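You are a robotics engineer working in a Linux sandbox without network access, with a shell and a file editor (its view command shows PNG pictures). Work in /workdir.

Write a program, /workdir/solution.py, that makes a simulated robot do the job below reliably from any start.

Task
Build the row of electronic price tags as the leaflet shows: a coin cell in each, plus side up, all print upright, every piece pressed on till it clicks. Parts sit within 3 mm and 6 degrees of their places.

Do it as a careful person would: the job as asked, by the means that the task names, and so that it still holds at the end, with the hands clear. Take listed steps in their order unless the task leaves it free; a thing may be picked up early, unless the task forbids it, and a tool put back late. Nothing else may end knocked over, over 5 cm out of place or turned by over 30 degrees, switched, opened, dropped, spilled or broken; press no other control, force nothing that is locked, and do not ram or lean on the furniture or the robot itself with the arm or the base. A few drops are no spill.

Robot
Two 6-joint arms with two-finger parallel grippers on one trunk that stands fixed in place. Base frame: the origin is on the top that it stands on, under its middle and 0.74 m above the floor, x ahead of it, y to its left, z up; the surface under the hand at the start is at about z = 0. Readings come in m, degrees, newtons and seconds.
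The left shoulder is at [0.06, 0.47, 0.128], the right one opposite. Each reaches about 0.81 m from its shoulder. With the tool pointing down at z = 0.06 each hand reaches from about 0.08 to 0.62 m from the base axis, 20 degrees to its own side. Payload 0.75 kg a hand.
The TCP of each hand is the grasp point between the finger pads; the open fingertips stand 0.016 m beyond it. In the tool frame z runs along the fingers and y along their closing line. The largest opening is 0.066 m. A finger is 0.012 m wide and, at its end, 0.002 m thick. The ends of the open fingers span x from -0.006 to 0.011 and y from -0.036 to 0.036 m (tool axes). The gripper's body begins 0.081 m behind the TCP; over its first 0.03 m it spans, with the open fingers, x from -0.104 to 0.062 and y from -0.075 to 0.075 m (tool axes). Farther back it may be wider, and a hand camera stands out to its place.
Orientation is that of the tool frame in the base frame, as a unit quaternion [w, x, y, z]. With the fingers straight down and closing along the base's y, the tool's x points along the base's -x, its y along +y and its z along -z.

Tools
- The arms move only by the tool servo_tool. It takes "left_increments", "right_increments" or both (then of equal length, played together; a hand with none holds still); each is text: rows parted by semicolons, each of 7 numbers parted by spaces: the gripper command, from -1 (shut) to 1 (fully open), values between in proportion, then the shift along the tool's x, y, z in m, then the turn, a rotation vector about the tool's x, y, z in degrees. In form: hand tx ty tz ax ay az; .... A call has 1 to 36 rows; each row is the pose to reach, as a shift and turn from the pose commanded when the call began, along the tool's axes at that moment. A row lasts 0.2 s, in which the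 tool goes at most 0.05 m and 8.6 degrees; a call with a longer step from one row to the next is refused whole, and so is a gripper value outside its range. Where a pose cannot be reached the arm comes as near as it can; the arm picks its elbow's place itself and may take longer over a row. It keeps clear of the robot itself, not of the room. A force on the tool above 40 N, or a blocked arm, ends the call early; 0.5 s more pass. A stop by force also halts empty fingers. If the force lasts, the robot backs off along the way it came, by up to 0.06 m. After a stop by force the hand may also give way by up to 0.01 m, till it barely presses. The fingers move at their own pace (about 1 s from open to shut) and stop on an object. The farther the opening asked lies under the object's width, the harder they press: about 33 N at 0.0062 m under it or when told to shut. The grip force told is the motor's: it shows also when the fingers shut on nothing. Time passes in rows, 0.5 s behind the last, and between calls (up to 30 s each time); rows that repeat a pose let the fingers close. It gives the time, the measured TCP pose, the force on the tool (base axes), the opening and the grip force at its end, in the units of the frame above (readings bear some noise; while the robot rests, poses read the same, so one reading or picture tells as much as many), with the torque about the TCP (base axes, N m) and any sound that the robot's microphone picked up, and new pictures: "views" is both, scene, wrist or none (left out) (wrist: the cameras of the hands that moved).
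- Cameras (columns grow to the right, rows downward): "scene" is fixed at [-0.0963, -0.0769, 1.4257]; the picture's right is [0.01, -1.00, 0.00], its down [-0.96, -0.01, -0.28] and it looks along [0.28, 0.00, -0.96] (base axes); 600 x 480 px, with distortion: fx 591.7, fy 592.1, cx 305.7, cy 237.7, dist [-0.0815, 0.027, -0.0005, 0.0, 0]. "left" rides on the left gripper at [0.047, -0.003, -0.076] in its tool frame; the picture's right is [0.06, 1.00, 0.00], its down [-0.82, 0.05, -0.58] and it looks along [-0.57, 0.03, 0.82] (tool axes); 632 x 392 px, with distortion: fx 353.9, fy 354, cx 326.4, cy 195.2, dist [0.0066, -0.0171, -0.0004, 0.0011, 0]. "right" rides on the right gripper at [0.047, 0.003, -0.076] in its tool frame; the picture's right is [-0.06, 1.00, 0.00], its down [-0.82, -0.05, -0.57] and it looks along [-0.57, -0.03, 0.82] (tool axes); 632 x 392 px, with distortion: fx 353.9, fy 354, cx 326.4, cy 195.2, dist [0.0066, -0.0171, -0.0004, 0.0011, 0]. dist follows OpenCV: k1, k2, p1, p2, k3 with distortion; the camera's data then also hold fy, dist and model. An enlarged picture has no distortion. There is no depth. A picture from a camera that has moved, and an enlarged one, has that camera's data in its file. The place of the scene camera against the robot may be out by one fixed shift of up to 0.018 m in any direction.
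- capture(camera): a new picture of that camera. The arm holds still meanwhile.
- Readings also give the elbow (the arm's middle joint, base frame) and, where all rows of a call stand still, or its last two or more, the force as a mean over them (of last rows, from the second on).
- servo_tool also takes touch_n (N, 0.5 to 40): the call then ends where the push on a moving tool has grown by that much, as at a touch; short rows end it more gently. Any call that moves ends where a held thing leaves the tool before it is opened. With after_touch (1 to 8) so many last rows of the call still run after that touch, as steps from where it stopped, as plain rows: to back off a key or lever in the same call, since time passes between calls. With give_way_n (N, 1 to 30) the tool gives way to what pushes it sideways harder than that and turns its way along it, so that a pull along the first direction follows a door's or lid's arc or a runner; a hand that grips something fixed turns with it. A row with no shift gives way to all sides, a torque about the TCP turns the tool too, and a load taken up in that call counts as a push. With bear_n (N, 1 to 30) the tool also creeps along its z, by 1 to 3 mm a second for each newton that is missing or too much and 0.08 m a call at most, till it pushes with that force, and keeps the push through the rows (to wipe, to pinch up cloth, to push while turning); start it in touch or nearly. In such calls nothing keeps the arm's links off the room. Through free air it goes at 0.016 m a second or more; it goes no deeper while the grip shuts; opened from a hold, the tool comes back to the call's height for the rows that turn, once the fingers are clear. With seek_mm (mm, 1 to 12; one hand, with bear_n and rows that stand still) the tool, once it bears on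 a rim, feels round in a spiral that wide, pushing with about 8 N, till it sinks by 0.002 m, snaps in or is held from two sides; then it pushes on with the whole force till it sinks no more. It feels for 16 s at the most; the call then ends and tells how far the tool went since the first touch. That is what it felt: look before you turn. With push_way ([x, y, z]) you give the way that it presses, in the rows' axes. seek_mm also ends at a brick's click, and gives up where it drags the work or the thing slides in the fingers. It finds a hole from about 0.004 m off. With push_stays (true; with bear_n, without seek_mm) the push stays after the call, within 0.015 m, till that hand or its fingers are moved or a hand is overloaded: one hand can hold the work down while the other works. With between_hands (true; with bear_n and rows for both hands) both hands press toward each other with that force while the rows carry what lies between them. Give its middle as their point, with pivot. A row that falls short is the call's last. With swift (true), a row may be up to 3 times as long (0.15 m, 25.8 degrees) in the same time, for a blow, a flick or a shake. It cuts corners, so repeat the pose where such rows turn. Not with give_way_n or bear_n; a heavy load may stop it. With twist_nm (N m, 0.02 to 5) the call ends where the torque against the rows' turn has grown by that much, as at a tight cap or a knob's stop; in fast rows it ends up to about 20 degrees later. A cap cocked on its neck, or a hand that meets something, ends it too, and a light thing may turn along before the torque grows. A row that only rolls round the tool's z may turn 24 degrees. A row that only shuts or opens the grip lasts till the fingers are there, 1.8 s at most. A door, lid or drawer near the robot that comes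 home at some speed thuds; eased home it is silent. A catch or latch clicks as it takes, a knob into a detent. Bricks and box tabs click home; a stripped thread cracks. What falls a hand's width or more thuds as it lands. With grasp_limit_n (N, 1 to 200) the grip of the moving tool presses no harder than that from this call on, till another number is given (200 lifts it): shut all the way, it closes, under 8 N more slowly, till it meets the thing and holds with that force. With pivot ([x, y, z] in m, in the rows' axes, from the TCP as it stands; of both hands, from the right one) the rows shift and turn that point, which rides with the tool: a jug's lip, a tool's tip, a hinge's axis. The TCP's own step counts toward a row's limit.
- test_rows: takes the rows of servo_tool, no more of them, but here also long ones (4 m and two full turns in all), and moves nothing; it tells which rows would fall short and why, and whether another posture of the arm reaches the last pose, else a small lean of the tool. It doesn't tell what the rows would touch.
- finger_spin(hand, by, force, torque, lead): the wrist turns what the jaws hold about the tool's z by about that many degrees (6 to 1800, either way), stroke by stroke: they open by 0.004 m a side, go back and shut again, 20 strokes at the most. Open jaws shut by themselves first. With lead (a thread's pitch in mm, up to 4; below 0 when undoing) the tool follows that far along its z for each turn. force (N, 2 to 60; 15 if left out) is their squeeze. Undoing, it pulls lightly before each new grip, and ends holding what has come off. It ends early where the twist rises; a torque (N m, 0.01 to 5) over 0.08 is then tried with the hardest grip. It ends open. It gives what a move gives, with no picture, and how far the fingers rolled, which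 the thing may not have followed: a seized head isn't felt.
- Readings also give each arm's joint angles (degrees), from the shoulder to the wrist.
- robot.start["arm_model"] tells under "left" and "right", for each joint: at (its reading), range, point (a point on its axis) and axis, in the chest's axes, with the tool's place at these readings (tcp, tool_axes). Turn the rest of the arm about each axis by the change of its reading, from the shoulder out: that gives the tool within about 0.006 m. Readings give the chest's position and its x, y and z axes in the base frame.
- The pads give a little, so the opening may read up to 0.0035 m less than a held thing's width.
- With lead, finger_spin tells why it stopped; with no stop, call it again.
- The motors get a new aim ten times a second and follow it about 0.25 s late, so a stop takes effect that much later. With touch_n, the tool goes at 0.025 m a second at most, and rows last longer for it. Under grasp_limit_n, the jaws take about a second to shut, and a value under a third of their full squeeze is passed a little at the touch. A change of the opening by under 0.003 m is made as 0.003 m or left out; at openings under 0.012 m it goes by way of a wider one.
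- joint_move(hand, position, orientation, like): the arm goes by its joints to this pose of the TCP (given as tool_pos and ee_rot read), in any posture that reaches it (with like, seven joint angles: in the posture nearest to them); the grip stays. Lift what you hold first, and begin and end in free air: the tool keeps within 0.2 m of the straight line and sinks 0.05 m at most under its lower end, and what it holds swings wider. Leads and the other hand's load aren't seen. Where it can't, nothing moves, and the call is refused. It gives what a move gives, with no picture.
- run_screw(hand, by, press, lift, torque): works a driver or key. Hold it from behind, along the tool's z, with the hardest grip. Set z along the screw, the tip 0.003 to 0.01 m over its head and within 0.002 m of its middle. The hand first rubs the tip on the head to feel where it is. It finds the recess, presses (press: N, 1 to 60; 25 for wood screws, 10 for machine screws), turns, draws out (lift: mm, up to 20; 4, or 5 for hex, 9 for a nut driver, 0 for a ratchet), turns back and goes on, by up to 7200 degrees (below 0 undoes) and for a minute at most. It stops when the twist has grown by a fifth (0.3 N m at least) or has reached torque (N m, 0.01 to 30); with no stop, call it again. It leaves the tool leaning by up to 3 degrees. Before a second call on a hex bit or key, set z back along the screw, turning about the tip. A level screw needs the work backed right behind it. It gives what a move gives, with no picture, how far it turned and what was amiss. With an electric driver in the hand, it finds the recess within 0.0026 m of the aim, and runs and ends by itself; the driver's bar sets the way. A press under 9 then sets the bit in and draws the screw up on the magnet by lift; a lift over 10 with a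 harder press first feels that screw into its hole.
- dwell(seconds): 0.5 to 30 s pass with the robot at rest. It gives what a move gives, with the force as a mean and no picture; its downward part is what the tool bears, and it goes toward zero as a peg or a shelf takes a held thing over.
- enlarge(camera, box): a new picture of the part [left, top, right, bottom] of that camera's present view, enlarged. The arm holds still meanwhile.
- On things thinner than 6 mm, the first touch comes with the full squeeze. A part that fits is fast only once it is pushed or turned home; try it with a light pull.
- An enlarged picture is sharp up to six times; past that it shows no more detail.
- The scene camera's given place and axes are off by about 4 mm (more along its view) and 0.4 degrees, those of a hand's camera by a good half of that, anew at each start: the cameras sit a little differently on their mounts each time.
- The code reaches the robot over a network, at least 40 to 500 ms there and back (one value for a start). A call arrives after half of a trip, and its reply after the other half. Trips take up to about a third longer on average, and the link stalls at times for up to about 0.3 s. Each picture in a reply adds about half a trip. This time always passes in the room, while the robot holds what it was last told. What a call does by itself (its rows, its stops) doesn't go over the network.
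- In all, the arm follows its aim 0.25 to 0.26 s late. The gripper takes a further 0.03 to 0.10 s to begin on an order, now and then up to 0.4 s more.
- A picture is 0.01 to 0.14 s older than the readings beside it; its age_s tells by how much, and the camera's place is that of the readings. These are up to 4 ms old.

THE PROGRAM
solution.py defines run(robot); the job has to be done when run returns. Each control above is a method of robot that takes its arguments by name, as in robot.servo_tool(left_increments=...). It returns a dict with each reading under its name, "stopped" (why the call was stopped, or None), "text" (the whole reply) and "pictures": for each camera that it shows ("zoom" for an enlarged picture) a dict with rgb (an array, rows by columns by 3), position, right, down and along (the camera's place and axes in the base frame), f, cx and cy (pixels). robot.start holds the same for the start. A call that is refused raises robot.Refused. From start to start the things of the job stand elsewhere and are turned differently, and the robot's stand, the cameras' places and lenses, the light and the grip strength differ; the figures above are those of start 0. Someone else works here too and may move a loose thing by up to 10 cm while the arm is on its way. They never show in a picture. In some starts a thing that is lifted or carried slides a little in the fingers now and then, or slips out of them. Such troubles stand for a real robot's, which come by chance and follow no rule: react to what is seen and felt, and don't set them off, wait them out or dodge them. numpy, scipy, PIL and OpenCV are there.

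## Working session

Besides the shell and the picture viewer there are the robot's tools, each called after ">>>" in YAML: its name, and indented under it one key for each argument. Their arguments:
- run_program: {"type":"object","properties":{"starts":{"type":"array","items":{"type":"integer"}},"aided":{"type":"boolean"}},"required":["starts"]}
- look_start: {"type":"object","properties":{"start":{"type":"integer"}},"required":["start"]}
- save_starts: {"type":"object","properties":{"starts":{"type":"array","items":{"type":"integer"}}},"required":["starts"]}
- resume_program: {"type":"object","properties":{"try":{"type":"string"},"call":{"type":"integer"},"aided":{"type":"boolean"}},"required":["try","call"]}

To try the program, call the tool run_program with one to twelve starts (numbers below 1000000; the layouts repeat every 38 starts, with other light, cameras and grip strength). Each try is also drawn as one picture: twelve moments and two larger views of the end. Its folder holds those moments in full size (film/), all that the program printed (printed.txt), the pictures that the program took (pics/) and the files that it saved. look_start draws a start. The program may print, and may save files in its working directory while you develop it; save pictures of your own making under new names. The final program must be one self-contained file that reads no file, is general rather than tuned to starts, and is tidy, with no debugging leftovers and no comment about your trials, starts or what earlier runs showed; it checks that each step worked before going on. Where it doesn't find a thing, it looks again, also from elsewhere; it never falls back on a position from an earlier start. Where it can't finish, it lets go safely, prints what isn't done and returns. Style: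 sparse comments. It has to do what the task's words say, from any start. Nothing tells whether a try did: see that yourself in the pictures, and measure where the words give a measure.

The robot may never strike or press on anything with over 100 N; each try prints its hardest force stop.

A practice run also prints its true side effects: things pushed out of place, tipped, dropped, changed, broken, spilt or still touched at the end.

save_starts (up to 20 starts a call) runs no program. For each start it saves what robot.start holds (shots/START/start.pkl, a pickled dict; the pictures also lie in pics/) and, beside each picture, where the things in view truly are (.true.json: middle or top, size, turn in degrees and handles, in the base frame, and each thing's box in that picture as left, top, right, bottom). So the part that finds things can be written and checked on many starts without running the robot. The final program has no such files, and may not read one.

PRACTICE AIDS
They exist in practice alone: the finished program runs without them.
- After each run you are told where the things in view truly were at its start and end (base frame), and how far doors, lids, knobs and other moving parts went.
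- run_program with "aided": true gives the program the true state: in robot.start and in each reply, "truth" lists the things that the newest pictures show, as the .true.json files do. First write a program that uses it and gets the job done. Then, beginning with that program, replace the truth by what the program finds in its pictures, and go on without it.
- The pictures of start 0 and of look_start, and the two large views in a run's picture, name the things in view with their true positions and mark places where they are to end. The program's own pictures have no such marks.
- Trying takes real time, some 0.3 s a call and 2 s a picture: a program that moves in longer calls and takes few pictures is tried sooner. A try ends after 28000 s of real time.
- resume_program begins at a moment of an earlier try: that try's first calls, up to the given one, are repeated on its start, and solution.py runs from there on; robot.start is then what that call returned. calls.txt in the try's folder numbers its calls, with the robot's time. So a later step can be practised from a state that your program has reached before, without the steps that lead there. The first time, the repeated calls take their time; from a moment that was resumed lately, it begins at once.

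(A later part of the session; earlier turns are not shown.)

```bash
cd /workdir; cat src/a_base.py src/b_models.py src/c_fit.py
```

```text
"""Builds the row of electronic price tags with two arms and their hand cameras."""
from itertools import product

import cv2
import numpy as np
from scipy import linalg, ndimage, special
from scipy.spatial.transform import Rotation

MM = 0.001
DEG = np.pi / 180
EX, EY, EZ = np.eye(3)
RNG = np.random.default_rng(0)
norm = np.linalg.norm


# ---------------------------------------------------------------- poses

def rot(v):
    return Rotation.from_rotvec(v).as_matrix()


def rotvec(R):
    return Rotation.from_matrix(R[:3, :3]).as_rotvec()


def rz(a):
    c, s = np.cos(a), np.sin(a)
    return np.array([[c, -s, 0], [s, c, 0], [0, 0, 1]])


def ry(a):
    c, s = np.cos(a), np.sin(a)
    return np.array([[c, 0, s], [0, 1, 0], [-s, 0, c]])


def pose(p=(0, 0, 0), R=None):
    T = np.eye(4)
    T[:3, 3] = p
    if R is not None:
        T[:3, :3] = R
    return T


def flat(x, y, z=0.0, yaw=0.0):
    return pose((x, y, z), rz(yaw))


def inv(T):
    return pose(-T[:3, :3].T @ T[:3, 3], T[:3, :3].T)


def apply(T, P):
    return np.asarray(P) @ T[:3, :3].T + T[:3, 3]


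def twist(x):
    return pose(x[:3], rot(x[3:]))


def offset(A, B):
    """Shift and turn from A to B in A's axes."""
    D = inv(A) @ B
    return np.r_[D[:3, 3], rotvec(D)]


def adjoint(T):
    """Maps a small motion in T's own axes to one in the outer axes."""
    A = np.zeros((6, 6))
    A[:3, :3] = A[3:, 3:] = T[:3, :3]
    A[:3, 3:] = np.cross(T[:3, 3], T[:3, :3].T).T
    return A


def raised(T, dz):
    return pose(EZ * dz) @ T


def yaw_of(T):
    return np.arctan2(T[1, 0], T[0, 0])


def tilt_of(T):
    return np.arccos(np.clip(T[2, 2], -1, 1))


HALF_TURN = flat(0, 0, 0, np.pi)


def first(items):
    return items[0]


def wrap(a):
    return (a + np.pi) % (2 * np.pi) - np.pi


def spread(xy, z, tilt, yaw):
    """Covariance of a pose from deviations in mm and degrees."""
    return np.diag([xy * MM, xy * MM, z * MM, tilt * DEG, tilt * DEG, yaw * DEG]) ** 2


def grid(xs, ys, z=0.0):
    return np.stack(np.meshgrid(xs, ys, z, indexing="ij"), -1)[:, :, 0]


# ---------------------------------------------------------------- shapes of the parts
# Part frame: origin under the middle, x to the row's right, y to the print's top. Sizes in mm.

COLOUR = {k: np.array(v, float) for k, v in dict(
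    wood=(180, 130, 82), mat=(60, 60, 57), stand=(88, 86, 82), paper=(215, 203, 185),
    rib=(140, 150, 182), floor=(118, 127, 156), white=(200, 192, 172), tray=(172, 164, 148),
    ring=(50, 48, 48), board=(38, 108, 52), chip=(38, 34, 32), gold=(215, 175, 75),
    screen=(185, 183, 163), header=(58, 56, 54), plus=(88, 86, 82), pink=(210, 70, 128),
    yellow=(220, 184, 48), orange=(215, 108, 42), green=(52, 135, 66), red=(180, 42, 36),
    black=(52, 51, 50), post=(34, 33, 32), star=(215, 150, 50), steel=(-1, -0.95, -0.87),
    crimp=(-0.7, -0.66, -0.6)).items()}
SHINES = (55, 190)  # steel mirrors the room: its colour is a negative share of either of these
SIDE_SHADE = 0.62


def box(x0, x1, y0, y1, z0, z1, colour):
    return np.array([x0, y0, z0]) * MM, np.array([x1, y1, z1]) * MM, None, colour


def tube(x, inner, outer, z0, z1, colour):
    return box(x - outer, x + outer, -outer, outer, z0, z1, colour)[:2] + (inner * MM, colour)


def frame(hx, hy, wall, z0, z1, colour):
    return [box(-hx, hx, hy - wall, hy, z0, z1, colour), box(-hx, hx, -hy, wall - hy, z0, z1, colour),
            box(-hx, wall - hx, -hy, hy, z0, z1, colour), box(hx - wall, hx, -hy, hy, z0, z1, colour)]


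class Shape:
    """Upright boxes and tubes, with points along their edges; blurs only add colour."""

    def __init__(self, solids, blurs=()):
        edges = [e for s in solids for e in self.edges_of(*s[:3])]
        self.sharp, self.blurs = solids, blurs
        self.solids = solids = [*solids, *blurs]
        self.lo = np.array([s[0] for s in solids])
        self.hi = np.array([s[1] for s in solids])
        self.colours = np.array([COLOUR[s[3]] for s in solids])
        self.size = self.hi.max(0) - self.lo.min(0)
        self.corners = np.array([(-1, -1, 0), (1, -1, 0), (1, 1, 0), (-1, 1, 0)]) * self.size / 2
        self.points = np.vstack([e[0] for e in edges])
        self.tangents = np.vstack([e[1] for e in edges])

    def with_part(self, kind, at):
        """This shape with a part fixed on it, less what the part hides. A cell has play, so it is a blur."""
        part = SHAPES[kind]
        sharp, blurs = ([s for s in own if (np.abs(np.array(s[:2]) - at)[:, :2] > part.size[:2] / 2 - MM).any()]
                        + [(lo + at, hi + at, *rest) for lo, hi, *rest in added]
                        for own, added in zip((self.sharp, self.blurs), ((), part.sharp[:1]) if kind == "cell" else (part.sharp, part.blurs)))
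        return Shape(sharp, blurs)

    @staticmethod
    def edges_of(lo, hi, inner):
        levels = (lo[2], hi[2]) if hi[2] - lo[2] > 1.2 * MM else (hi[2],)
        if inner is not None:
            a = np.arange(48) * np.pi / 24
            c, s, mid = np.cos(a), np.sin(a), (lo + hi) / 2
            for r in filter(None, (inner, (hi[0] - lo[0]) / 2)):
                for z in levels:
                    yield np.c_[mid[0] + r * c, mid[1] + r * s, z + 0 * a], np.c_[-s, c, 0 * a]
            return
        for k in range(3):
            n = int((hi[k] - lo[k]) / (1.7 * MM))
            if n < (4 if k == 2 else 2):
                continue
            along = np.linspace(lo[k], hi[k], n + 2)[1:-1]
            ends = [(lo[0], hi[0]), (lo[1], hi[1]), levels]
            ends[k] = (0,)
            for corner in [(x, y, z) for x in ends[0] for y in ends[1] for z in ends[2]]:
                t = np.eye(3)[k]
                yield corner + along[:, None] * t, np.tile(t, (n, 1))

    def cast(self, origin, rays):
        """Distance and colour of each ray's first hit; inf where it misses."""
        rays = np.where(np.abs(rays) < 1e-9, 1e-9, rays)
        best, colour = np.full(len(rays), np.inf), np.zeros((len(rays), 3))
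        recip = 1 / rays.T
        for (lo, hi, inner, _), tint in zip(self.solids, self.colours):
            a, b = (lo - origin)[:, None] * recip, (hi - origin)[:, None] * recip
            near, far = np.minimum(a, b), np.maximum(a, b)
            enter, leave = near.max(0), far.min(0)
            if inner is not None:
                o, d2 = (origin - (lo + hi) / 2)[:2], (rays[:, :2] ** 2).sum(1)
                mid = -(rays[:, :2] @ o) / d2
                miss2 = o @ o - mid ** 2 * d2
                half, hole = (np.sqrt(np.maximum(r * r - miss2, 0) / d2) for r in ((hi[0] - lo[0]) / 2, inner))
                enter, leave = np.maximum(near[2], mid - half), np.minimum(far[2], mid + half)
                enter = np.where(np.abs(enter - mid) < hole, mid + hole, enter)
            hit = (enter < leave) & (enter > 0) & (enter < best)
            best[hit] = enter[hit]
            colour[hit] = tint * np.where(enter[hit] > near[2][hit], SIDE_SHADE, 1.0)[:, None]
        return best, colour


RAIL_FLOOR, CELL_SEAT, FRONT_SEAT, RING_X, STAND_PLATE, STAND_TOP = 4.0, 3.0, 9.0, -12.0, 5.0, 13.5
TAG_X, STOP_X, CELL_X = (-135.0, -57.0, 57.0, 135.0), (-185.0, 185.0), (-75.0, -25.0, 25.0, 75.0)
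RIB_X = [side * x for x in (18, 96, 174, 196) for side in (-1, 1)]
FRONTS = ("orange", "green", "red", "black")
SHAPES = {
    "rail": Shape([box(-198.6, 198.6, -22.1, 22.1, 0, 3.65, "floor"),
                   box(-198.6, 198.6, 20.2, 22.5, 3.65, 6.3, "rib"), box(-198.6, 198.6, -22.5, -20.2, 3.65, 6.3, "rib")]
                  + [box(x - 2.1, x + 2.1, -20.2, 20.2, 3.65, 6, "rib") for x in RIB_X]),
    "back": Shape(frame(36, 19, 2, 0, 10.75, "white")
                  + [box(-34, 34, -17, 17, 0, 2, "tray"), tube(RING_X, 12.9, 15.05, 2, 5.6, "ring"),
                     tube(RING_X, 0, 12.91, 2, 3, "white"), box(-19, -5, -2.45, 2.45, 2.5, 3.1, "gold"),
                     box(5.35, 33.45, -15.1, 15.1, 2, 3.8, "board"), box(13.6, 24.15, -5.35, 4.9, 3.8, 3.9, "chip")]),
    "cell": Shape([tube(0, 0, 12.07, 0.4, 4.8, "steel"),
                   box(-4.8, 4.8, 1.8, 4.5, 4.8, 5, "plus"), box(-1.35, 1.35, -1.7, 8, 4.8, 5, "plus")]),
    "blank": Shape([tube(0, 0, 12.15, 0.3, 4.2, "crimp"), tube(0, 0, 11, 4.2, 5, "steel")]),
    "stand": Shape([box(-100, 100, -20, 20, 0, STAND_PLATE, "stand")] + [tube(x, 0, 8.5, STAND_PLATE, STAND_TOP, "post") for x in CELL_X]),
    "flag": Shape([box(-14.8, 14.8, -18.8, 18.8, 0.4, 15.5, "pink"), box(-14.1, 14.1, 15.3, 17.8, 15.5, 15.6, "white")],
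                  [tube(0, 0, 10.5, 15.5, 15.6, "star")]),
    "stop": Shape([box(-7.55, 7.55, -18.55, 18.55, 0.4, 15.3, "yellow")]),
    **{colour: Shape([box(-35.95, 35.95, -18.85, 18.85, 2, 8.5, colour), box(-33.2, 33.2, -16.2, 16.2, 0, 2, colour),
                      box(-30.1, 30.1, -14.6, 5.75, 8.2, 8.6, "screen"), box(-30.1, 30.1, 5.75, 14.55, 8.2, 8.6, "header")])
       for colour in FRONTS},
}


def family(kind):
    return FRONTS if kind in FRONTS else (kind,)


def from_above(shape, P):
    """Heights and colours of the shape over these points; the height is -inf beside it."""
    far, colour = shape.cast(EZ * 100, P - EZ * 100)
    return 100 - 100 * far, np.maximum(colour, -SHINES[1] * colour)


# ---------------------------------------------------------------- fitting shapes to a picture

TIP = np.array([0.003, 0, 0.016])
# One finger's outline in the tool frame, y counted from its pad.
FINGER = np.array([[-13, 0, -52], [-1.9, 0, 16], [8.3, 0, 16], [8.5, 2, 16], [13.7, 24.7, -19.5],
                   [17, 26, -19.5], [17, 90, -19.5], [-13, 90, -52]]) * MM


def finger_outlines(gap):
    return [(FINGER + EY * gap / 2) * (1, side, 1) for side in (1, -1)]


class View:
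    """A hand camera's picture. Poses in it are in the tool frame."""

    def __init__(self, picture, mount, gap, gains=1.0):
        self.rgb = np.float32(picture["rgb"] * gains)
        self.f = np.array([picture["f"], picture.get("fy", picture["f"])])
        self.centre = np.array([picture["cx"], picture["cy"]])
        self.dist = np.array(picture.get("dist", np.zeros(5)), float)
        self.gap = gap
        self.sharp = cv2.GaussianBlur(self.rgb, (0, 0), 0.7)
        self.soft = cv2.GaussianBlur(self.rgb, (0, 0), 2.5)
        self.set_mount(mount)

    def set_mount(self, mount):
        self.mount, self.to_camera = mount, inv(mount)
        hidden = np.zeros(self.rgb.shape[:2], np.uint8)
        for outline in finger_outlines(self.gap):
            Q = apply(self.to_camera, outline)
            cv2.fillPoly(hidden, [np.int32(Q[:, :2] / Q[:, 2:] * self.f + self.centre)], 1)
        hidden[[0, -1]] = hidden[:, [0, -1]] = 1
        self.clear = cv2.distanceTransform(1 - hidden, cv2.DIST_L2, 3)

    def project(self, P):
        Q = apply(self.to_camera, P)
        z = np.maximum(Q[..., 2], 1e-3)
        x, y = np.clip(Q[..., 0] / z, -1.5, 1.5), np.clip(Q[..., 1] / z, -1.5, 1.5)
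        k1, k2, p1, p2, k3 = self.dist
        r2 = x * x + y * y
        k = 1 + r2 * (k1 + r2 * (k2 + r2 * k3))
        return np.stack([x * k + 2 * p1 * x * y + p2 * (r2 + 2 * x * x),
                         y * k + p1 * (r2 + 2 * y * y) + 2 * p2 * x * y], -1) * self.f + self.centre

    @staticmethod
    def read(image, uv):
        return cv2.remap(image, uv.astype(np.float32), None, cv2.INTER_LINEAR)

    def sees(self, uv, margin=4):
        u = np.clip(uv[..., 0], 0, self.clear.shape[1] - 1).astype(int)
        v = np.clip(uv[..., 1], 0, self.clear.shape[0] - 1).astype(int)
        return self.clear[v, u] > margin


def contrast(a, b):
    return 2 * (a - b) / (a + b + 16)


def visible_edges(view, shape, T, others=()):
    """Edge points that show, with the colour steps expected across them over wood and over the mat."""
    P, t = apply(T, shape.points), shape.tangents @ T[:3, :3].T
    eye = view.mount[:3, 3]
    far = norm(P - eye, axis=1)
    ray = (P - eye) / far[:, None]
    across = np.cross(ray, t)
    length = norm(across, axis=1)
    index = np.flatnonzero(view.sees(view.project(P)) & (far < 0.55) & (length > 0.3) & (RNG.random(len(P)) < length * 0.16 / far + 0.15))
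    P, far, ray, across = P[index], far[index], ray[index], across[index] / length[index, None]
    rays = np.vstack([ray + across * px / view.f[0] for px in (0.05, -0.05, 1.5, -1.5)])
    depth, colour = shape.cast(apply(inv(T), eye), rays @ T[:3, :3])
    depth, colour = depth.reshape(4, -1), colour.reshape(4, -1, 3)
    keep = (np.abs(depth[:2].min(0) - far) < 0.5 * MM) & (np.abs(colour[0] - colour[1]).sum(1) > 0.5)
    P, index, across, ray, far = P[keep], index[keep], across[keep], ray[keep], far[keep]
    depth, colour, keep = depth[2:, keep], colour[2:, keep], np.ones(len(P), bool)
    rays = np.vstack([ray + across * px / view.f[0] for px in (1.5, -1.5, 4, -4)])
    for other, To in others:
        hit, tint = other.cast(apply(inv(To), eye), rays @ To[:3, :3])
        hit, tint = hit.reshape(4, -1), tint.reshape(4, -1, 3)
        keep &= hit[2:].min(0) > far - 2.5 * MM
        colour, depth = np.where((hit[:2] < depth)[..., None], tint[:2], colour), np.minimum(depth, hit[:2])
    steps = []
    for ground in ("wood", "mat"):
        for shine in SHINES if (colour < 0).any() else SHINES[:1]:
            sides = np.where(np.isinf(depth)[..., None], COLOUR[ground] * 0.85, np.maximum(colour, -shine * colour))
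            steps.append(contrast(sides[0], sides[1]))
    steps = np.stack(steps, 1)
    keep &= norm(steps, axis=2).max(1) > 0.15
    return shape.points[index[keep]], shape.tangents[index[keep]], across[keep] @ T[:3, :3], steps[keep]


class Edges:
    """How well the picture shows each expected edge, at offsets along the edge's normal."""

    def __init__(self, view, T, points, tangents, across, steps, reach):
        P, R = apply(T, points), T[:3, :3]
        self.uv = uv = view.project(P)
        moves = np.stack([view.project(P + R[:, k] * 1e-5) - uv for k in range(3)], -1) / 1e-5
        along = np.einsum("nik,nk->ni", moves, tangents)
        along /= norm(along, axis=1)[:, None]
        normal = np.c_[-along[:, 1], along[:, 0]]
        pull = np.einsum("ni,nik->nk", normal, moves)
        sign = np.sign((pull * across).sum(1))[:, None]
        self.normal, pull = normal * sign, pull * sign
        self.J = np.c_[pull, np.cross(points, pull)]
        self.reach = reach
        grid = uv[:, None] + np.arange(-reach - 1, reach + 2)[:, None] * self.normal[:, None]
        line = sum(view.read(view.sharp, grid + k * along[:, None]) for k in (-2, 0, 2)) / 3
        slope = line[:, 2:] - line[:, :-2]
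        level = view.read(view.soft, grid[:, 1:-1]) + 8
        size = norm(steps, axis=2) + 1e-6
        way = steps / size[..., None]
        step = slope / level
        match = np.einsum("nkc,ngc->nkg", step, way)
        stray = np.sqrt(np.maximum((step ** 2).sum(2)[..., None] - match ** 2, 0))
        score = np.clip(match - 0.6 * stray, 0, None) / (0.18 * size[:, None] + 0.03)
        ground = score.argmax(2)[..., None]
        self.score = np.tanh(score.max(2)) * view.sees(grid[:, 1:-1], 3)
        self.raw = np.take_along_axis(np.einsum("nkc,ngc->nkg", slope, way), ground, 2)[..., 0]

    def peaks(self):
        a, b, c = self.raw[:, :-2], self.raw[:, 1:-1], self.raw[:, 2:]
        is_peak = (b > a) & (b >= c)
        place = np.arange(1 - self.reach, self.reach) + 0.5 * (c - a) / np.where(is_peak, 2 * b - a - c, np.inf)
        return place, self.score[:, 1:-1] * is_peak

    def search(self, root):
        """The best small motion by ever narrower random draws; root is the prior's square root."""
        A, rows = self.J @ root, np.arange(len(self.J))
        drawn, width = np.zeros((1, 6)), np.eye(6) * 1.2
        for count, blur in ((1500, 0.16), (700, 0.1), (500, 0.06), (400, 0.04), (300, 0.02)):
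            table = ndimage.maximum_filter1d(self.score, 1 + 2 * int(blur * self.reach), axis=1)
            table = ndimage.gaussian_filter1d(table, 0.7 + blur * self.reach / 2, axis=1)
            table[:, [0, -1]] = 0
            x = np.vstack([drawn, drawn[RNG.integers(len(drawn), size=count)] + RNG.normal(size=(count, 6)) @ width])
            k = np.clip(np.rint(x @ A.T).astype(int) + self.reach, 0, 2 * self.reach)
            value = table[rows, k].mean(1) - 0.004 * (x ** 2).sum(1)
            drawn = x[np.argsort(-value)[:20]]
            width = np.linalg.cholesky(np.linalg.inv(A.T @ A / len(A) / (blur * self.reach / 2.5) ** 2 + 4 * np.eye(6))).T
        return root @ drawn[0]

    def refine(self, prior, mean):
        place, weight = self.peaks()
        x = np.zeros(6)
        for sigma in (2.2, 1.6, 1.2, 0.9, 0.8, 0.7):
            near = weight * np.exp(-0.5 * ((place - (self.J @ x)[:, None]) / sigma) ** 2)
            total = near.sum(1) + 1e-9
            w = total / (total + 0.15) / 2.0
            info, pull = self.J.T @ (self.J * w[:, None]), self.J.T @ (w * (near * place).sum(1) / total)
            x = np.linalg.solve(info + prior, pull + prior @ mean)
        self.found = (weight * (np.abs(place - (self.J @ x)[:, None]) < 1.5)).max(1) > 0.25
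        return x, info, pull - info @ x


class Fit:
    """Pose of a shape in a view, near a guess of known covariance; wider adds to that about the middle of what shows."""

    def __init__(self, view, shape, guess, cov, wider=np.zeros((6, 6)), others=()):
        self.T, self.quality, self.count = guess, 0.0, 0
        for stage in range(4):
            if stage < 3:
                seen = visible_edges(view, shape, self.T, others)
            if len(seen[0]) < 12:
                self.quality = 0.0
                return
            middle = adjoint(pose(seen[0].mean(0)))
            if stage == 0:
                cov = cov + middle @ wider @ middle.T
                root, few = np.linalg.cholesky(cov), [a[::1 + len(a) // 400] for a in seen]
                reach = 2.5 * norm(Edges(view, self.T, *few, 2).J @ root, axis=1).mean()
                x = Edges(view, self.T, *few, int(np.clip(reach, 8, 70))).search(root)
            else:
                self.edges = Edges(view, self.T, *seen, 7)
                x, info, pull = self.edges.refine(np.linalg.inv(cov), offset(self.T, guess))
                crosswise = self.edges.found[np.abs(seen[1][:, 1]) > 0.7]
                self.quality = min(self.edges.found.mean(), 0.15 + (crosswise.sum() + 3) / (len(crosswise) + 3))
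                self.count = len(seen[0])
            self.T = self.T @ twist(x)
        cov = np.linalg.inv(info + np.linalg.inv(spread(50, 50, 50, 50)))
        ray, extent = seen[0].mean(0) - apply(inv(self.T), view.mount[:3, 3]), np.ptp(seen[0], axis=0).max()
        # The errors along one long edge don't average out.
        self.rest, self.noise = cov @ pull, cov * np.clip(extent / 0.05, 1, 4) + middle @ spread(0.15, 0.15, 0, 0.15) @ middle.T
        self.depth_noise = middle @ spread(0, 0, 0.4, 0) @ middle.T
        self.depth_noise[:3, :3] += np.outer(ray, ray) * (norm(ray) / view.f[0] / min(shape.size.max(), 0.07)) ** 2


def top_of(view, kind, G):
    """The colours seen at points all over a part's top, its own colours there, and which of them show."""
    shape = SHAPES[kind]
    P = grid(*(np.linspace(-0.47, 0.47, n) * size for n, size in zip((30, 30), shape.size))).reshape(-1, 3)
    height, colours = from_above(shape, P)
    uv = view.project(apply(G, P + np.maximum(height, 0)[:, None] * EZ))
    return view.read(view.sharp, uv[None])[0], colours, view.sees(uv) & (height > 0) & (norm(P, axis=1) < (0.0105 if kind == "cell" else 1))


def likeness(view, kind, G):
    def blur(values):
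        return cv2.GaussianBlur(np.float32(values).reshape(30, 30), (0, 0), 3).ravel()

    seen, own, shown = top_of(view, kind, G)
    if kind == "cell":  # only the plus sign stands out from what the steel mirrors
        shades = (np.log(colours.mean(1) + 8) * shown for colours in (seen, own))
        seen, own = (shade - blur(shade) / (blur(shown) + 1e-6) for shade in shades)
    return np.corrcoef(seen[shown].ravel(), own[shown].ravel())[0, 1] if shown.mean() > 0.3 else 0.0


def edge_match(view, kind, G):
    seen = visible_edges(view, SHAPES[kind], G)
    return Edges(view, G, *seen, 2).score.max(1).mean() if len(seen[0]) > 12 else np.nan


def uprightness(view, kind, G):
    """Above 0 if the part lies as G says, below 0 if half a turn round. Glare belies colours more than edges."""
    seen, own, shown = top_of(view, kind, G)
    both = shown & shown[::-1]
    seen, own = (seen - seen[::-1])[both], (own - own[::-1])[both]
    by_edges = np.nan_to_num(edge_match(view, kind, G) - edge_match(view, kind, G @ HALF_TURN))
    return 3 * by_edges + 0.3 * np.sum(seen * own) / (norm(seen) * norm(own) + 3e4)


def hue_errors(view, G):
    """How ill each front's colour, with any glare, explains the frame seen round a screen."""
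    seen, own, shown = top_of(view, FRONTS[0], G)
    rim, screen = (seen[shown & (own == COLOUR[name]).all(1)] for name in (FRONTS[0], "screen"))
    if min(len(rim), len(screen)) < 25:
        return 0.0
    ratio = (np.median(rim, axis=0) + 1) / (np.percentile(screen, 75, axis=0) + 1)
    glare = np.geomspace(25, 900, 24)[:, None] - 40
    errors = [ratio - (COLOUR[name] + glare) / (COLOUR["screen"] + glare) for name in FRONTS]
    return np.min(np.std(errors, axis=2) + 0.15 * np.abs(np.mean(errors, axis=2)), axis=1)


def roundness(view, G):
    """How well a cell's outline shows round the origin of G."""
    uv = view.project(apply(G, np.array([np.outer(np.arange(10.8, 13.5, 0.4) * MM, rz(a)[:, 0]) for a in np.arange(48) * np.pi / 24])))
    shade = np.log(view.read(view.sharp, uv).mean(2) + 8)
    return np.sum(np.tanh(4 * np.abs(shade[:, 2:] - shade[:, :-2]).max(1)) * view.sees(uv).all(1))


def cell_shift(view, G):
    """How far a cell whose plus sign shows in a tag lies from the holder at G, or None."""
    bar, half, aside, top, step = 1.35 * MM, 4.8 * MM, 3.15 * MM, 4.8 * MM, 0.25 * MM
    P, square = grid(np.arange(-96, 161) * step, np.arange(-96, 97) * step, top), grid(*[np.arange(-24, 25) * step] * 2)
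    uv, centres, best = view.project(apply(G, P)), P[24:-24, 24:-24].reshape(-1, 3), (0.0,)
    shown = cv2.blur(np.float32(view.sees(uv)), (41, 41))[24:-24, 24:-24] > 0.9
    shade = np.log(view.read(view.sharp, uv).mean(2) + 8)
    shade -= cv2.GaussianBlur(shade, (0, 0), 6)
    for yaw in np.arange(-45, 45) * DEG if shown.any() else ():
        Q = np.sort(np.abs(square @ rz(yaw))[..., :2])
        cross = np.float32(special.expit(np.maximum(Q[..., 0] - bar, Q[..., 1] - half) / (0.2 * MM)))
        score = shown * cv2.matchTemplate(shade, cross - cv2.GaussianBlur(cross, (0, 0), 6), cv2.TM_CCOEFF_NORMED)
        best = max(best, (score.max(), yaw, *centres[score.argmax(), :2]))
    trace("   plus", round(best[0], 2))
    if best[0] < 0.58:
        return None
    # The sign lies off the cell's middle, toward any one of its four arms.
    middles = [best[2:] - rz(yaw)[:2, 1] * aside for yaw in best[1] + np.arange(4) * np.pi / 2]
    return max(middles, key=lambda at: roundness(view, G @ flat(*at, top)))
```

```bash
cd /workdir; cat src/d_belief.py src/e_arm.py src/f_room.py
```

```text
# ---------------------------------------------------------------- what is known of the things and the arms

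class Belief:
    """One Kalman filter over the arms' own errors and the poses of all things."""

    def __init__(self):
        self.P, self.members = np.zeros((0, 0)), []

    def add(self, member, cov):
        member.index = np.arange(len(self.P), len(self.P) + len(cov))
        self.P = linalg.block_diag(self.P, cov)
        self.members.append(member)

    def rows(self, *blocks):
        H = np.zeros((6, len(self.P)))
        for index, block in blocks:
            H[:, index] += block
        return H

    def spread(self, H):
        return H @ self.P @ H.T

    def assign(self, index, H, noise):
        """The errors at index become H times all errors, plus noise."""
        cross = H @ self.P
        self.P[index], self.P[:, index] = cross, cross.T
        self.P[np.ix_(index, index)] = cross @ H.T + noise

    def loosen(self, index, noise):
        self.P[np.ix_(index, index)] += noise

    def surprise(self, H, residual, noise):
        return residual @ np.linalg.solve(self.spread(H) + noise, residual)

    def update(self, H, residual, noise):
        cross = self.P @ H.T
        gain = np.linalg.solve(H @ cross + noise, cross.T).T
        self.P -= gain @ cross.T
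        self.P = (self.P + self.P.T) / 2
        step = gain @ residual
        for member in self.members:
            member.correct(step[member.index])


class Thing:
    """T is in the base frame, or in the frame of its carrier: an arm's tool or another thing."""

    def __init__(self, belief, kind, T, cov, carrier=None):
        self.belief, self.shape, self.T, self.carrier = belief, SHAPES[kind], T, carrier
        self.kind, self.face_down = ("cell", True) if kind == "blank" else (kind, False)
        self.merit, self.upright, self.hues = 0.0, 0.1, np.zeros(len(FRONTS))
        self.shifts, self.seekers = 0, []
        belief.add(self, cov)

    def correct(self, step):
        self.T = self.T @ twist(step)

    @property
    def pose(self):
        return self.T if self.carrier is None else self.carrier.pose @ self.T

    def turn_round(self):
        self.T, self.upright = self.T @ HALF_TURN, -self.upright
        self.belief.assign(self.index, self.belief.rows((self.index, adjoint(HALF_TURN))), 0)

    def recognise(self, view, G):
        """Adds a view's say on its colour and on which way up its print lies."""
        weight = min(1, 0.15 / norm(G[:3, 3] - view.mount[:3, 3]))
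        if self.kind != "stop" and not self.face_down:
            self.upright += weight * uprightness(view, self.kind, G)
        if self.kind in FRONTS:
            self.hues += weight * hue_errors(view, G)
            self.kind = FRONTS[self.hues.argmin()]
            self.shape = SHAPES[self.kind]

    def settle(self):
        if self.upright < 0:
            self.turn_round()

    def near(self, point, distance):
        return norm(np.maximum(np.abs(apply(inv(self.pose), point)) - self.shape.size / 2, 0)[:2]) < distance

    def slopes(self):
        H = self.belief.rows((self.index, np.eye(6)))
        return H if self.carrier is None else H + adjoint(inv(self.T)) @ self.carrier.slopes()

    def seen_from(self, other):
        G = inv(other.pose) @ self.pose
        return G, self.slopes() - adjoint(inv(G)) @ other.slopes()

    def hand_over(self, carrier, noise):
        self.T, H = (self.pose, self.slopes()) if carrier is None else self.seen_from(carrier)
        self.carrier = carrier
        self.belief.assign(self.index, H, noise)

    def centre(self):
        """The jaws hold a part midway between them."""
        H = self.T[1:2, :3] @ self.belief.rows((self.index, np.eye(6)))[:3]
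        self.belief.update(H, -self.T[1:2, 3], (0.3 * MM) ** 2)

    def reset(self, T, cov):
        self.T = T
        self.belief.assign(self.index, self.belief.rows(), cov)


# ---------------------------------------------------------------- the arms

OPEN = 0.066
PAD_END = 0.0015  # the pads touch this much sooner than the nominal fingertips


def grip_for(gap):
    return float(np.clip(2 * gap / OPEN - 1, -1, 1))


class Mishap(Exception):
    """A step went wrong, and the job may go on once the arm is free."""


class Linkage:
    LOW = np.array([-170, -100, 16, -170, -100, -172]) * DEG
    HIGH = np.array([170, 68, 175, 170, 123, 172]) * DEG

    def __init__(self, start, hand):
        model = start["arm_model"][hand]
        points = np.array(model["point"] + [model["tcp"]])[[1, 3, 5, 7]]
        links = np.diff(points, axis=0)
        self.shoulder = points[0] + start["chest position"]
        self.upper, self.fore, self.hand = norm(links, axis=1)
        self.crank = np.arctan2(np.cross(EZ, links[0]) @ model["axis"][1], links[0, 2]) - model["at"][1] * DEG

    def chain(self, q):
        """Tool pose, and a point and the direction of each joint's axis."""
        waist = rz(q[0])
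        forearm = waist @ ry(q[1] + q[2])
        rolled = forearm @ rz(q[3])
        R = rolled @ ry(q[4]) @ rz(q[5])
        elbow = self.shoulder + waist @ ry(q[1] + self.crank)[:, 2] * self.upper
        wrist = elbow + forearm[:, 2] * self.fore
        return (pose(wrist + R[:, 2] * self.hand, R), np.array([self.shoulder] * 2 + [elbow] + [wrist] * 3),
                np.array([EZ, waist[:, 1], waist[:, 1], forearm[:, 2], rolled[:, 1], R[:, 2]]))

    def forward(self, q):
        return self.chain(q)[0]

    def jacobian(self, q):
        """Motion of the tool in its own axes for each joint."""
        T, points, axes = self.chain(q)
        return np.c_[np.cross(axes, T[:3, 3] - points) @ T[:3, :3], axes @ T[:3, :3]].T

    def inverse(self, T):
        w = T[:3, 3] - T[:3, 2] * self.hand - self.shoulder
        d, a, b = norm(w), self.upper, self.fore
        bend = np.arccos(np.clip((d * d - a * a - b * b) / (2 * a * b), -1, 1))
        lift = np.arctan2(np.hypot(w[0], w[1]), w[2]) - np.arctan2(b * np.sin(bend), a + b * np.cos(bend))
        waist = np.arctan2(w[1], w[0])
        W = (rz(waist) @ ry(lift + bend)).T @ T[:3, :3]
        return np.array([waist, lift - self.crank, bend + self.crank, np.arctan2(W[1, 2], W[0, 2]),
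                         np.arccos(np.clip(W[2, 2], -1, 1)), np.arctan2(W[2, 1], -W[2, 0])])

    def sweep(self, q0, q1):
        """Joint rows between two postures, with the TCP on an arc round the shoulder."""
        ends = [self.forward(q)[:3, 3] - self.shoulder for q in (q0, q1)]
        a, b = (np.array([np.arctan2(p[1], p[0]), np.hypot(p[0], p[1]), p[2]]) for p in ends)
        turn = norm(self.jacobian((q0 + q1) / 2)[3:] @ (q1 - q0))
        count = int(max(norm((b - a) * (max(a[1], b[1]), 1, 1)) / 0.036, turn / (7 * DEG))) + 1
        rows = []
        for t in np.linspace(0, 1, count + 1)[1:]:
            T, (turn, reach, height) = self.forward(q0 + (q1 - q0) * t), a + (b - a) * t
            T[:3, 3] = self.shoulder + rz(turn) @ (reach, 0, height)
            rows.append(self.inverse(T))
        return rows


class Arm:
    """Its errors are fixed joint offsets, play that changes as it moves, and the camera's seat."""
    OFFSET = np.array([1.0, 0.8, 0.8, 2.0, 1.5, 3.0]) * DEG
    PLAY = np.array([0.2, 0.2, 0.25, 0.3, 0.3, 0.3]) * DEG
    FRICTION = np.array([0.27, 0.7, 0.35, 0.12, 0.15, 0.22]) * DEG
    STIFFNESS = np.array([43, 265, 227, 14, 37, 10.0])

    def __init__(self, robot, hand, belief):
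        self.robot, self.hand, self.belief = robot, hand, belief
        self.side = 1 if hand == "left" else -1
        self.link = Linkage(robot.start, hand)
        self.offsets, self.play, self.q = np.zeros(6), np.zeros(6), None
        self.held, self.held_width, self.touching, self.astray = None, 0.0, False, True
        self.clicks, self.touches, self.gains = 0, 0, np.ones(3)
        picture = robot.start["pictures"][hand]
        axes = Rotation.from_matrix(np.c_[picture["right"], picture["down"], picture["along"]]).as_matrix()
        self.mount = pose(-EZ * PAD_END) @ inv(self.read_pose(robot.start)) @ pose(picture["position"], axes)
        seat = adjoint(self.mount) @ spread(1.7, 2.5, 0.2, 0.2) @ adjoint(self.mount).T
        belief.add(self, linalg.block_diag(np.diag(self.OFFSET ** 2), np.diag(self.PLAY ** 2), seat))
        self.note(robot.start)
        self.aim, self.grip = self.q, 1.0
        self.lag = np.array([self.FRICTION, -self.FRICTION]) + np.array([0, 0.2, 0.55, 0, -0.1, 0]) * DEG

    def correct(self, step):
        self.offsets, self.play = self.offsets + step[:6], self.play + step[6:12]
        self.mount = twist(step[12:]) @ self.mount

    @property
    def error(self):
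        return self.offsets + self.play

    @property
    def pose(self):
        return self.link.forward(self.q + self.error)

    def slopes(self):
        J = self.link.jacobian(self.q + self.error)
        return self.belief.rows((self.index[:6], J), (self.index[6:12], J))

    def read_pose(self, reply):
        turn = Rotation.from_quat(np.roll(reply[self.hand + "_ee_rot"], -1))
        return pose(reply[self.hand + "_tool_pos"], turn.as_matrix())

    def note(self, reply):
        q = self.link.inverse(self.read_pose(reply))
        if self.q is not None:
            moved = np.abs(q - self.q)
            keep = np.exp(-(moved + 0.05 * moved.sum()) / (12 * DEG))
            self.play = self.play * keep
            index = self.index[6:12]
            self.belief.assign(index, self.belief.rows((index, np.diag(keep))), np.diag(self.PLAY ** 2 * (1 - keep ** 2)))
        self.q, self.reply, self.gap = q, reply, reply[self.hand + "_finger_gap"]
        self.listen(reply)

    def listen(self, reply):
        heard = " ".join(line for line in reply["text"].splitlines() if line.startswith("heard"))
        self.clicks += ("snap" in heard or "click" in heard) - ("pop" in heard)

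    @property
    def slipped(self):
        return self.held is not None and self.gap < self.held_width * 0.7

    def sync(self, lift):
        """Rises a little by a move after which the commanded pose is known; a stretched arm also draws in."""
        here = self.link.forward(self.q)
        inward = (self.link.shoulder - here[:3, 3]) * (1, 1, 0)
        goals = [pose(inward * share + EZ * lift) @ here for share in np.linspace(0, 0.1, 11)]
        T = next((T for T in goals if self.link.inverse(T)[2] > 25 * DEG), goals[-1])
        turn = np.roll(Rotation.from_matrix(T[:3, :3]).as_quat(), 1)
        self.note(self.robot.joint_move(hand=self.hand, position=T[:3, 3].tolist(), orientation=turn.tolist(),
                                        like=list(self.reply[self.hand + "_joint angles"])))
        self.aim, self.astray, self.touching = self.link.inverse(T), False, False

    def rows_for(self, aims):
        start = self.link.forward(self.aim)
        rows = [np.r_[self.grip, offset(start, self.link.forward(q)) / np.repeat([1, DEG], 3)] for q in aims]
        return {self.hand + "_increments": ";".join(" ".join(f"{v:.6f}" for v in row) for row in rows)}

    def servo(self, aims, grip=None, **options):
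        """Plays rows of commanded joint angles; False if it was stopped."""
        self.grip = self.grip if grip is None else grip
        for first in range(0, len(aims), 36):
            chunk = aims[first:first + 36]
            self.note(self.robot.servo_tool(**self.rows_for(chunk), **options))
            self.aim = self.q if self.reply["stopped"] else chunk[-1]
            if self.slipped or "out of reach" in self.reply["text"] or self.reply["stopped"] and not self.touching:
                self.astray = True
                raise Mishap("the part slipped" if self.slipped else "the arm was held up")
            if self.reply["stopped"]:
                return False
        return True

    def aim_for(self, q, way=0):
        """The command that brings the joints to q against weight and friction, moving that way."""
        reach = norm((self.link.chain(q)[1][3] - self.link.shoulder)[:2])
        return q - self.lag.mean(0) + way * (self.lag[0] - self.lag[1]) / 2 - np.eye(6)[1] * 1.9 * DEG * reach

    def follow(self, path, grip=None):
        """Moves along rows of joint readings."""
        aims, slack, way, before = [], self.q, np.zeros(6), self.q
        for q in path:
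            slack = np.clip(slack, q - 0.1 * DEG, q + 0.1 * DEG)
            way = (q - slack) / (0.1 * DEG)
            aims.append(self.aim_for(q, way))
        if not self.servo(self.subdivided(aims + [aims[-1], self.aim_for(path[-1])]), grip):
            return False
        miss = np.clip(self.q - path[-1], -0.7 * DEG, 0.7 * DEG)
        if not self.touching:
            self.lag += 0.3 * miss * np.array([way < -0.9, way > 0.9]) * (np.abs(self.q - before) > 0.05 * DEG)
        return True

    def push(self, q, force):
        """Leans on what lies under the tool with about this force (base axes), from the posture q."""
        torque = self.link.jacobian(q)[:3].T @ (self.link.forward(q)[:3, :3].T @ force)
        aim = self.aim_for(q, np.clip(torque, -1, 1)) + torque / self.STIFFNESS
        return self.servo(self.subdivided(list(np.linspace(self.aim, aim, 6)[1:]) + [aim] * 3))

    def set_gap(self, gap):
        return self.servo([self.aim], grip=grip_for(gap))

    def subdivided(self, aims):
        rows, last = [], self.aim
        for q in aims:
            step = offset(self.link.forward(last), self.link.forward(q))
            count = int(max(norm(step[:3]) / 0.045, norm(step[3:]) / (8 * DEG))) + 1
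            rows += list(np.linspace(last, q, count + 1)[1:])
            last = q
        return rows

    def joints_for(self, T):
        return self.link.inverse(T) - self.error

    def straight(self, T, step=0.02, **options):
        start = self.pose
        change = offset(start, T)
        count = int(max(norm(change[:3]) / step, norm(change[3:]) / (5 * DEG))) + 1
        return self.follow([self.joints_for(start @ twist(change * t)) for t in np.linspace(0, 1, count + 1)[1:]], **options)

    def view(self):
        reply = self.robot.capture(camera=self.hand)
        self.listen(reply)
        return View(reply["pictures"][self.hand], self.mount, self.gap, self.gains)


# ---------------------------------------------------------------- keeping clear of the room

MAP_STEP = 0.003
MAP_X, MAP_Y = np.arange(-0.15, 0.72, MAP_STEP), np.arange(-0.75, 0.75, MAP_STEP)
BOARD_TOP, BOARD_SLOPE = 0.265, np.tan(18 * DEG)
# Balls round the gripper: centre in the tool frame, and radius.
GRIPPER = np.array([(x, y, z, r) for z in (-0.09, -0.12) for x, y, r in (
    (-0.094, 0.02, 0.01), (-0.094, -0.02, 0.01), (-0.06, 0, 0.025), (0.052, 0.02, 0.012), (0.052, -0.02, 0.012),
    (0, 0.06, 0.02), (0, -0.06, 0.02))] + [(0.005, y, -0.02, 0.01) for y in (-0.045, 0.045)] + [(0, 0, -0.16, 0.045)])
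# The same for the robot's own guard, which keeps the gripper off the arm's base.
HULL = np.array([(x, side * y, z, r) for side in (1, -1) for x, y, z, r in (
    (1, 36, -30, 10), (17, 54, -70, 0), (-81, 31, -115, 1), (-95, 30, -154, 2), (45, 3, -83, 4), (44, 33, -118, 3),
    (-4, 46, -87, 18), (-12, 0, -151, 30))]) * MM


def cells_of(P):
    index = np.rint((P[..., :2] - (MAP_X[0], MAP_Y[0])) / MAP_STEP).astype(int)
    return np.clip(index[..., 0], 0, len(MAP_X) - 1), np.clip(index[..., 1], 0, len(MAP_Y) - 1)


def paint(mask, thing, value):
    cv2.fillConvexPoly(mask.view(np.uint8), np.int32(cells_of(apply(thing.pose, thing.shape.corners)))[::-1].T.copy(), value)


class Room:
    """Boards that lean back behind the work, side walls, the mast and the arms' bases."""

    def __init__(self, shoulders):
        self.shoulders = shoulders
        self.front = np.full(len(MAP_Y), 0.36)
        self.sides = [shoulders[1][1] - 0.15, shoulders[0][1] + 0.15]
        self.bare = np.zeros((len(MAP_X), len(MAP_Y)), bool)

    def learn(self, wood, things):
        """The room reaches as far as the table's top and the things on it were seen."""
        labels = ndimage.label(ndimage.binary_opening(wood, iterations=2))[0]
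        self.bare = labels == np.bincount(labels.ravel(), minlength=2)[1:].argmax() + 1
        table = self.bare.copy()
        for thing in things:
            paint(table, thing, 1)
        far = ndimage.maximum_filter1d((table * MAP_X[:, None]).max(0), 7)
        self.front = np.maximum(ndimage.minimum_filter1d(far, 21), 0.36)
        wide = MAP_Y[table.sum(0) > 20]
        self.sides = [np.min(wide - 0.01, initial=-0.6), np.max(wide + 0.01, initial=0.6)]

    def clearance(self, arm, q):
        T, points, _ = arm.link.chain(q)
        shoulder, elbow, wrist = points[[0, 2, 3]]
        corner = shoulder + rz(q[0]) @ ry(q[1])[:, 2] * arm.link.upper * np.cos(arm.link.crank)
        x, y, z = np.vstack([apply(T, GRIPPER[:, :3]), wrist, (2 * wrist + elbow) / 3, corner]).T
        radius = np.r_[GRIPPER[:, 3], 0.045, 0.04, 0.04]
        board = np.maximum((np.interp(y, MAP_Y, self.front) + z * BOARD_SLOPE - x) * 0.95, z - BOARD_TOP)
        room = np.min([board, y - self.sides[0], self.sides[1] - y, np.hypot(x, y) - 0.025], axis=0) - radius
        hull = apply(T, HULL[:, :3])
        out = norm(hull[:, :2] - shoulder[:2], axis=1)
        base = (np.minimum(np.maximum(out - 0.127, hull[:, 2] - 0.086), out - 0.06) - HULL[:, 3]).min() - 0.007
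        return min(room.min(), 1.5 * base, 4 * base, (z - radius)[:14].min() - 0.015)

    def ease(self, arm, T):
        """How well the tool can work at T: 0 at best, below -3 not at all."""
        q = arm.link.inverse(T)
        margin = np.minimum(q - arm.link.LOW, arm.link.HIGH - q).min()
        if margin < 7 * DEG or abs(q[3]) > 80 * DEG or abs(q[0]) > 120 * DEG:
            return -9.0
        return -max(0, 1 - self.clearance(arm, q) / 0.03) * 2 - max(0, 1 - (q[2] / DEG - 23) / 22)

    def route(self, arm, goal):
        """Joint rows to the goal, by way of points nearer the base where the direct sweep is tight."""
        link, start, best = arm.link, arm.q + arm.error, None

        def drawn(q, by):
            T = link.forward(q)
            out = (T[:3, 3] - link.shoulder) * (1, 1, 0)
            T[:3, 3] += out * (np.clip(0.31, norm(out) - by, norm(out) + by) / norm(out) - 1)
            return link.inverse(T)

        enough = min(0.025, self.clearance(arm, start) - 0.002, self.clearance(arm, goal) - 0.002)
        for first, last in ((0, 0), (0.05, 0), (0, 0.05), (0.06, 0.06), (0.12, 0.03), (0.03, 0.12), (0.12, 0.12), (0.3, 0.3)):
            vias = [start] + [drawn(q, by) for q, by in ((start, first), (goal, last)) if by] + [goal]
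            rows = [q for a, b in zip(vias, vias[1:]) for q in link.sweep(a, b)]
            room = min(self.clearance(arm, q) for q in rows)
            if best is None or room > best[0] + 0.002:
                best = room, rows
            if room > enough:
                break
        return [q - arm.error for q in best[1]]
```

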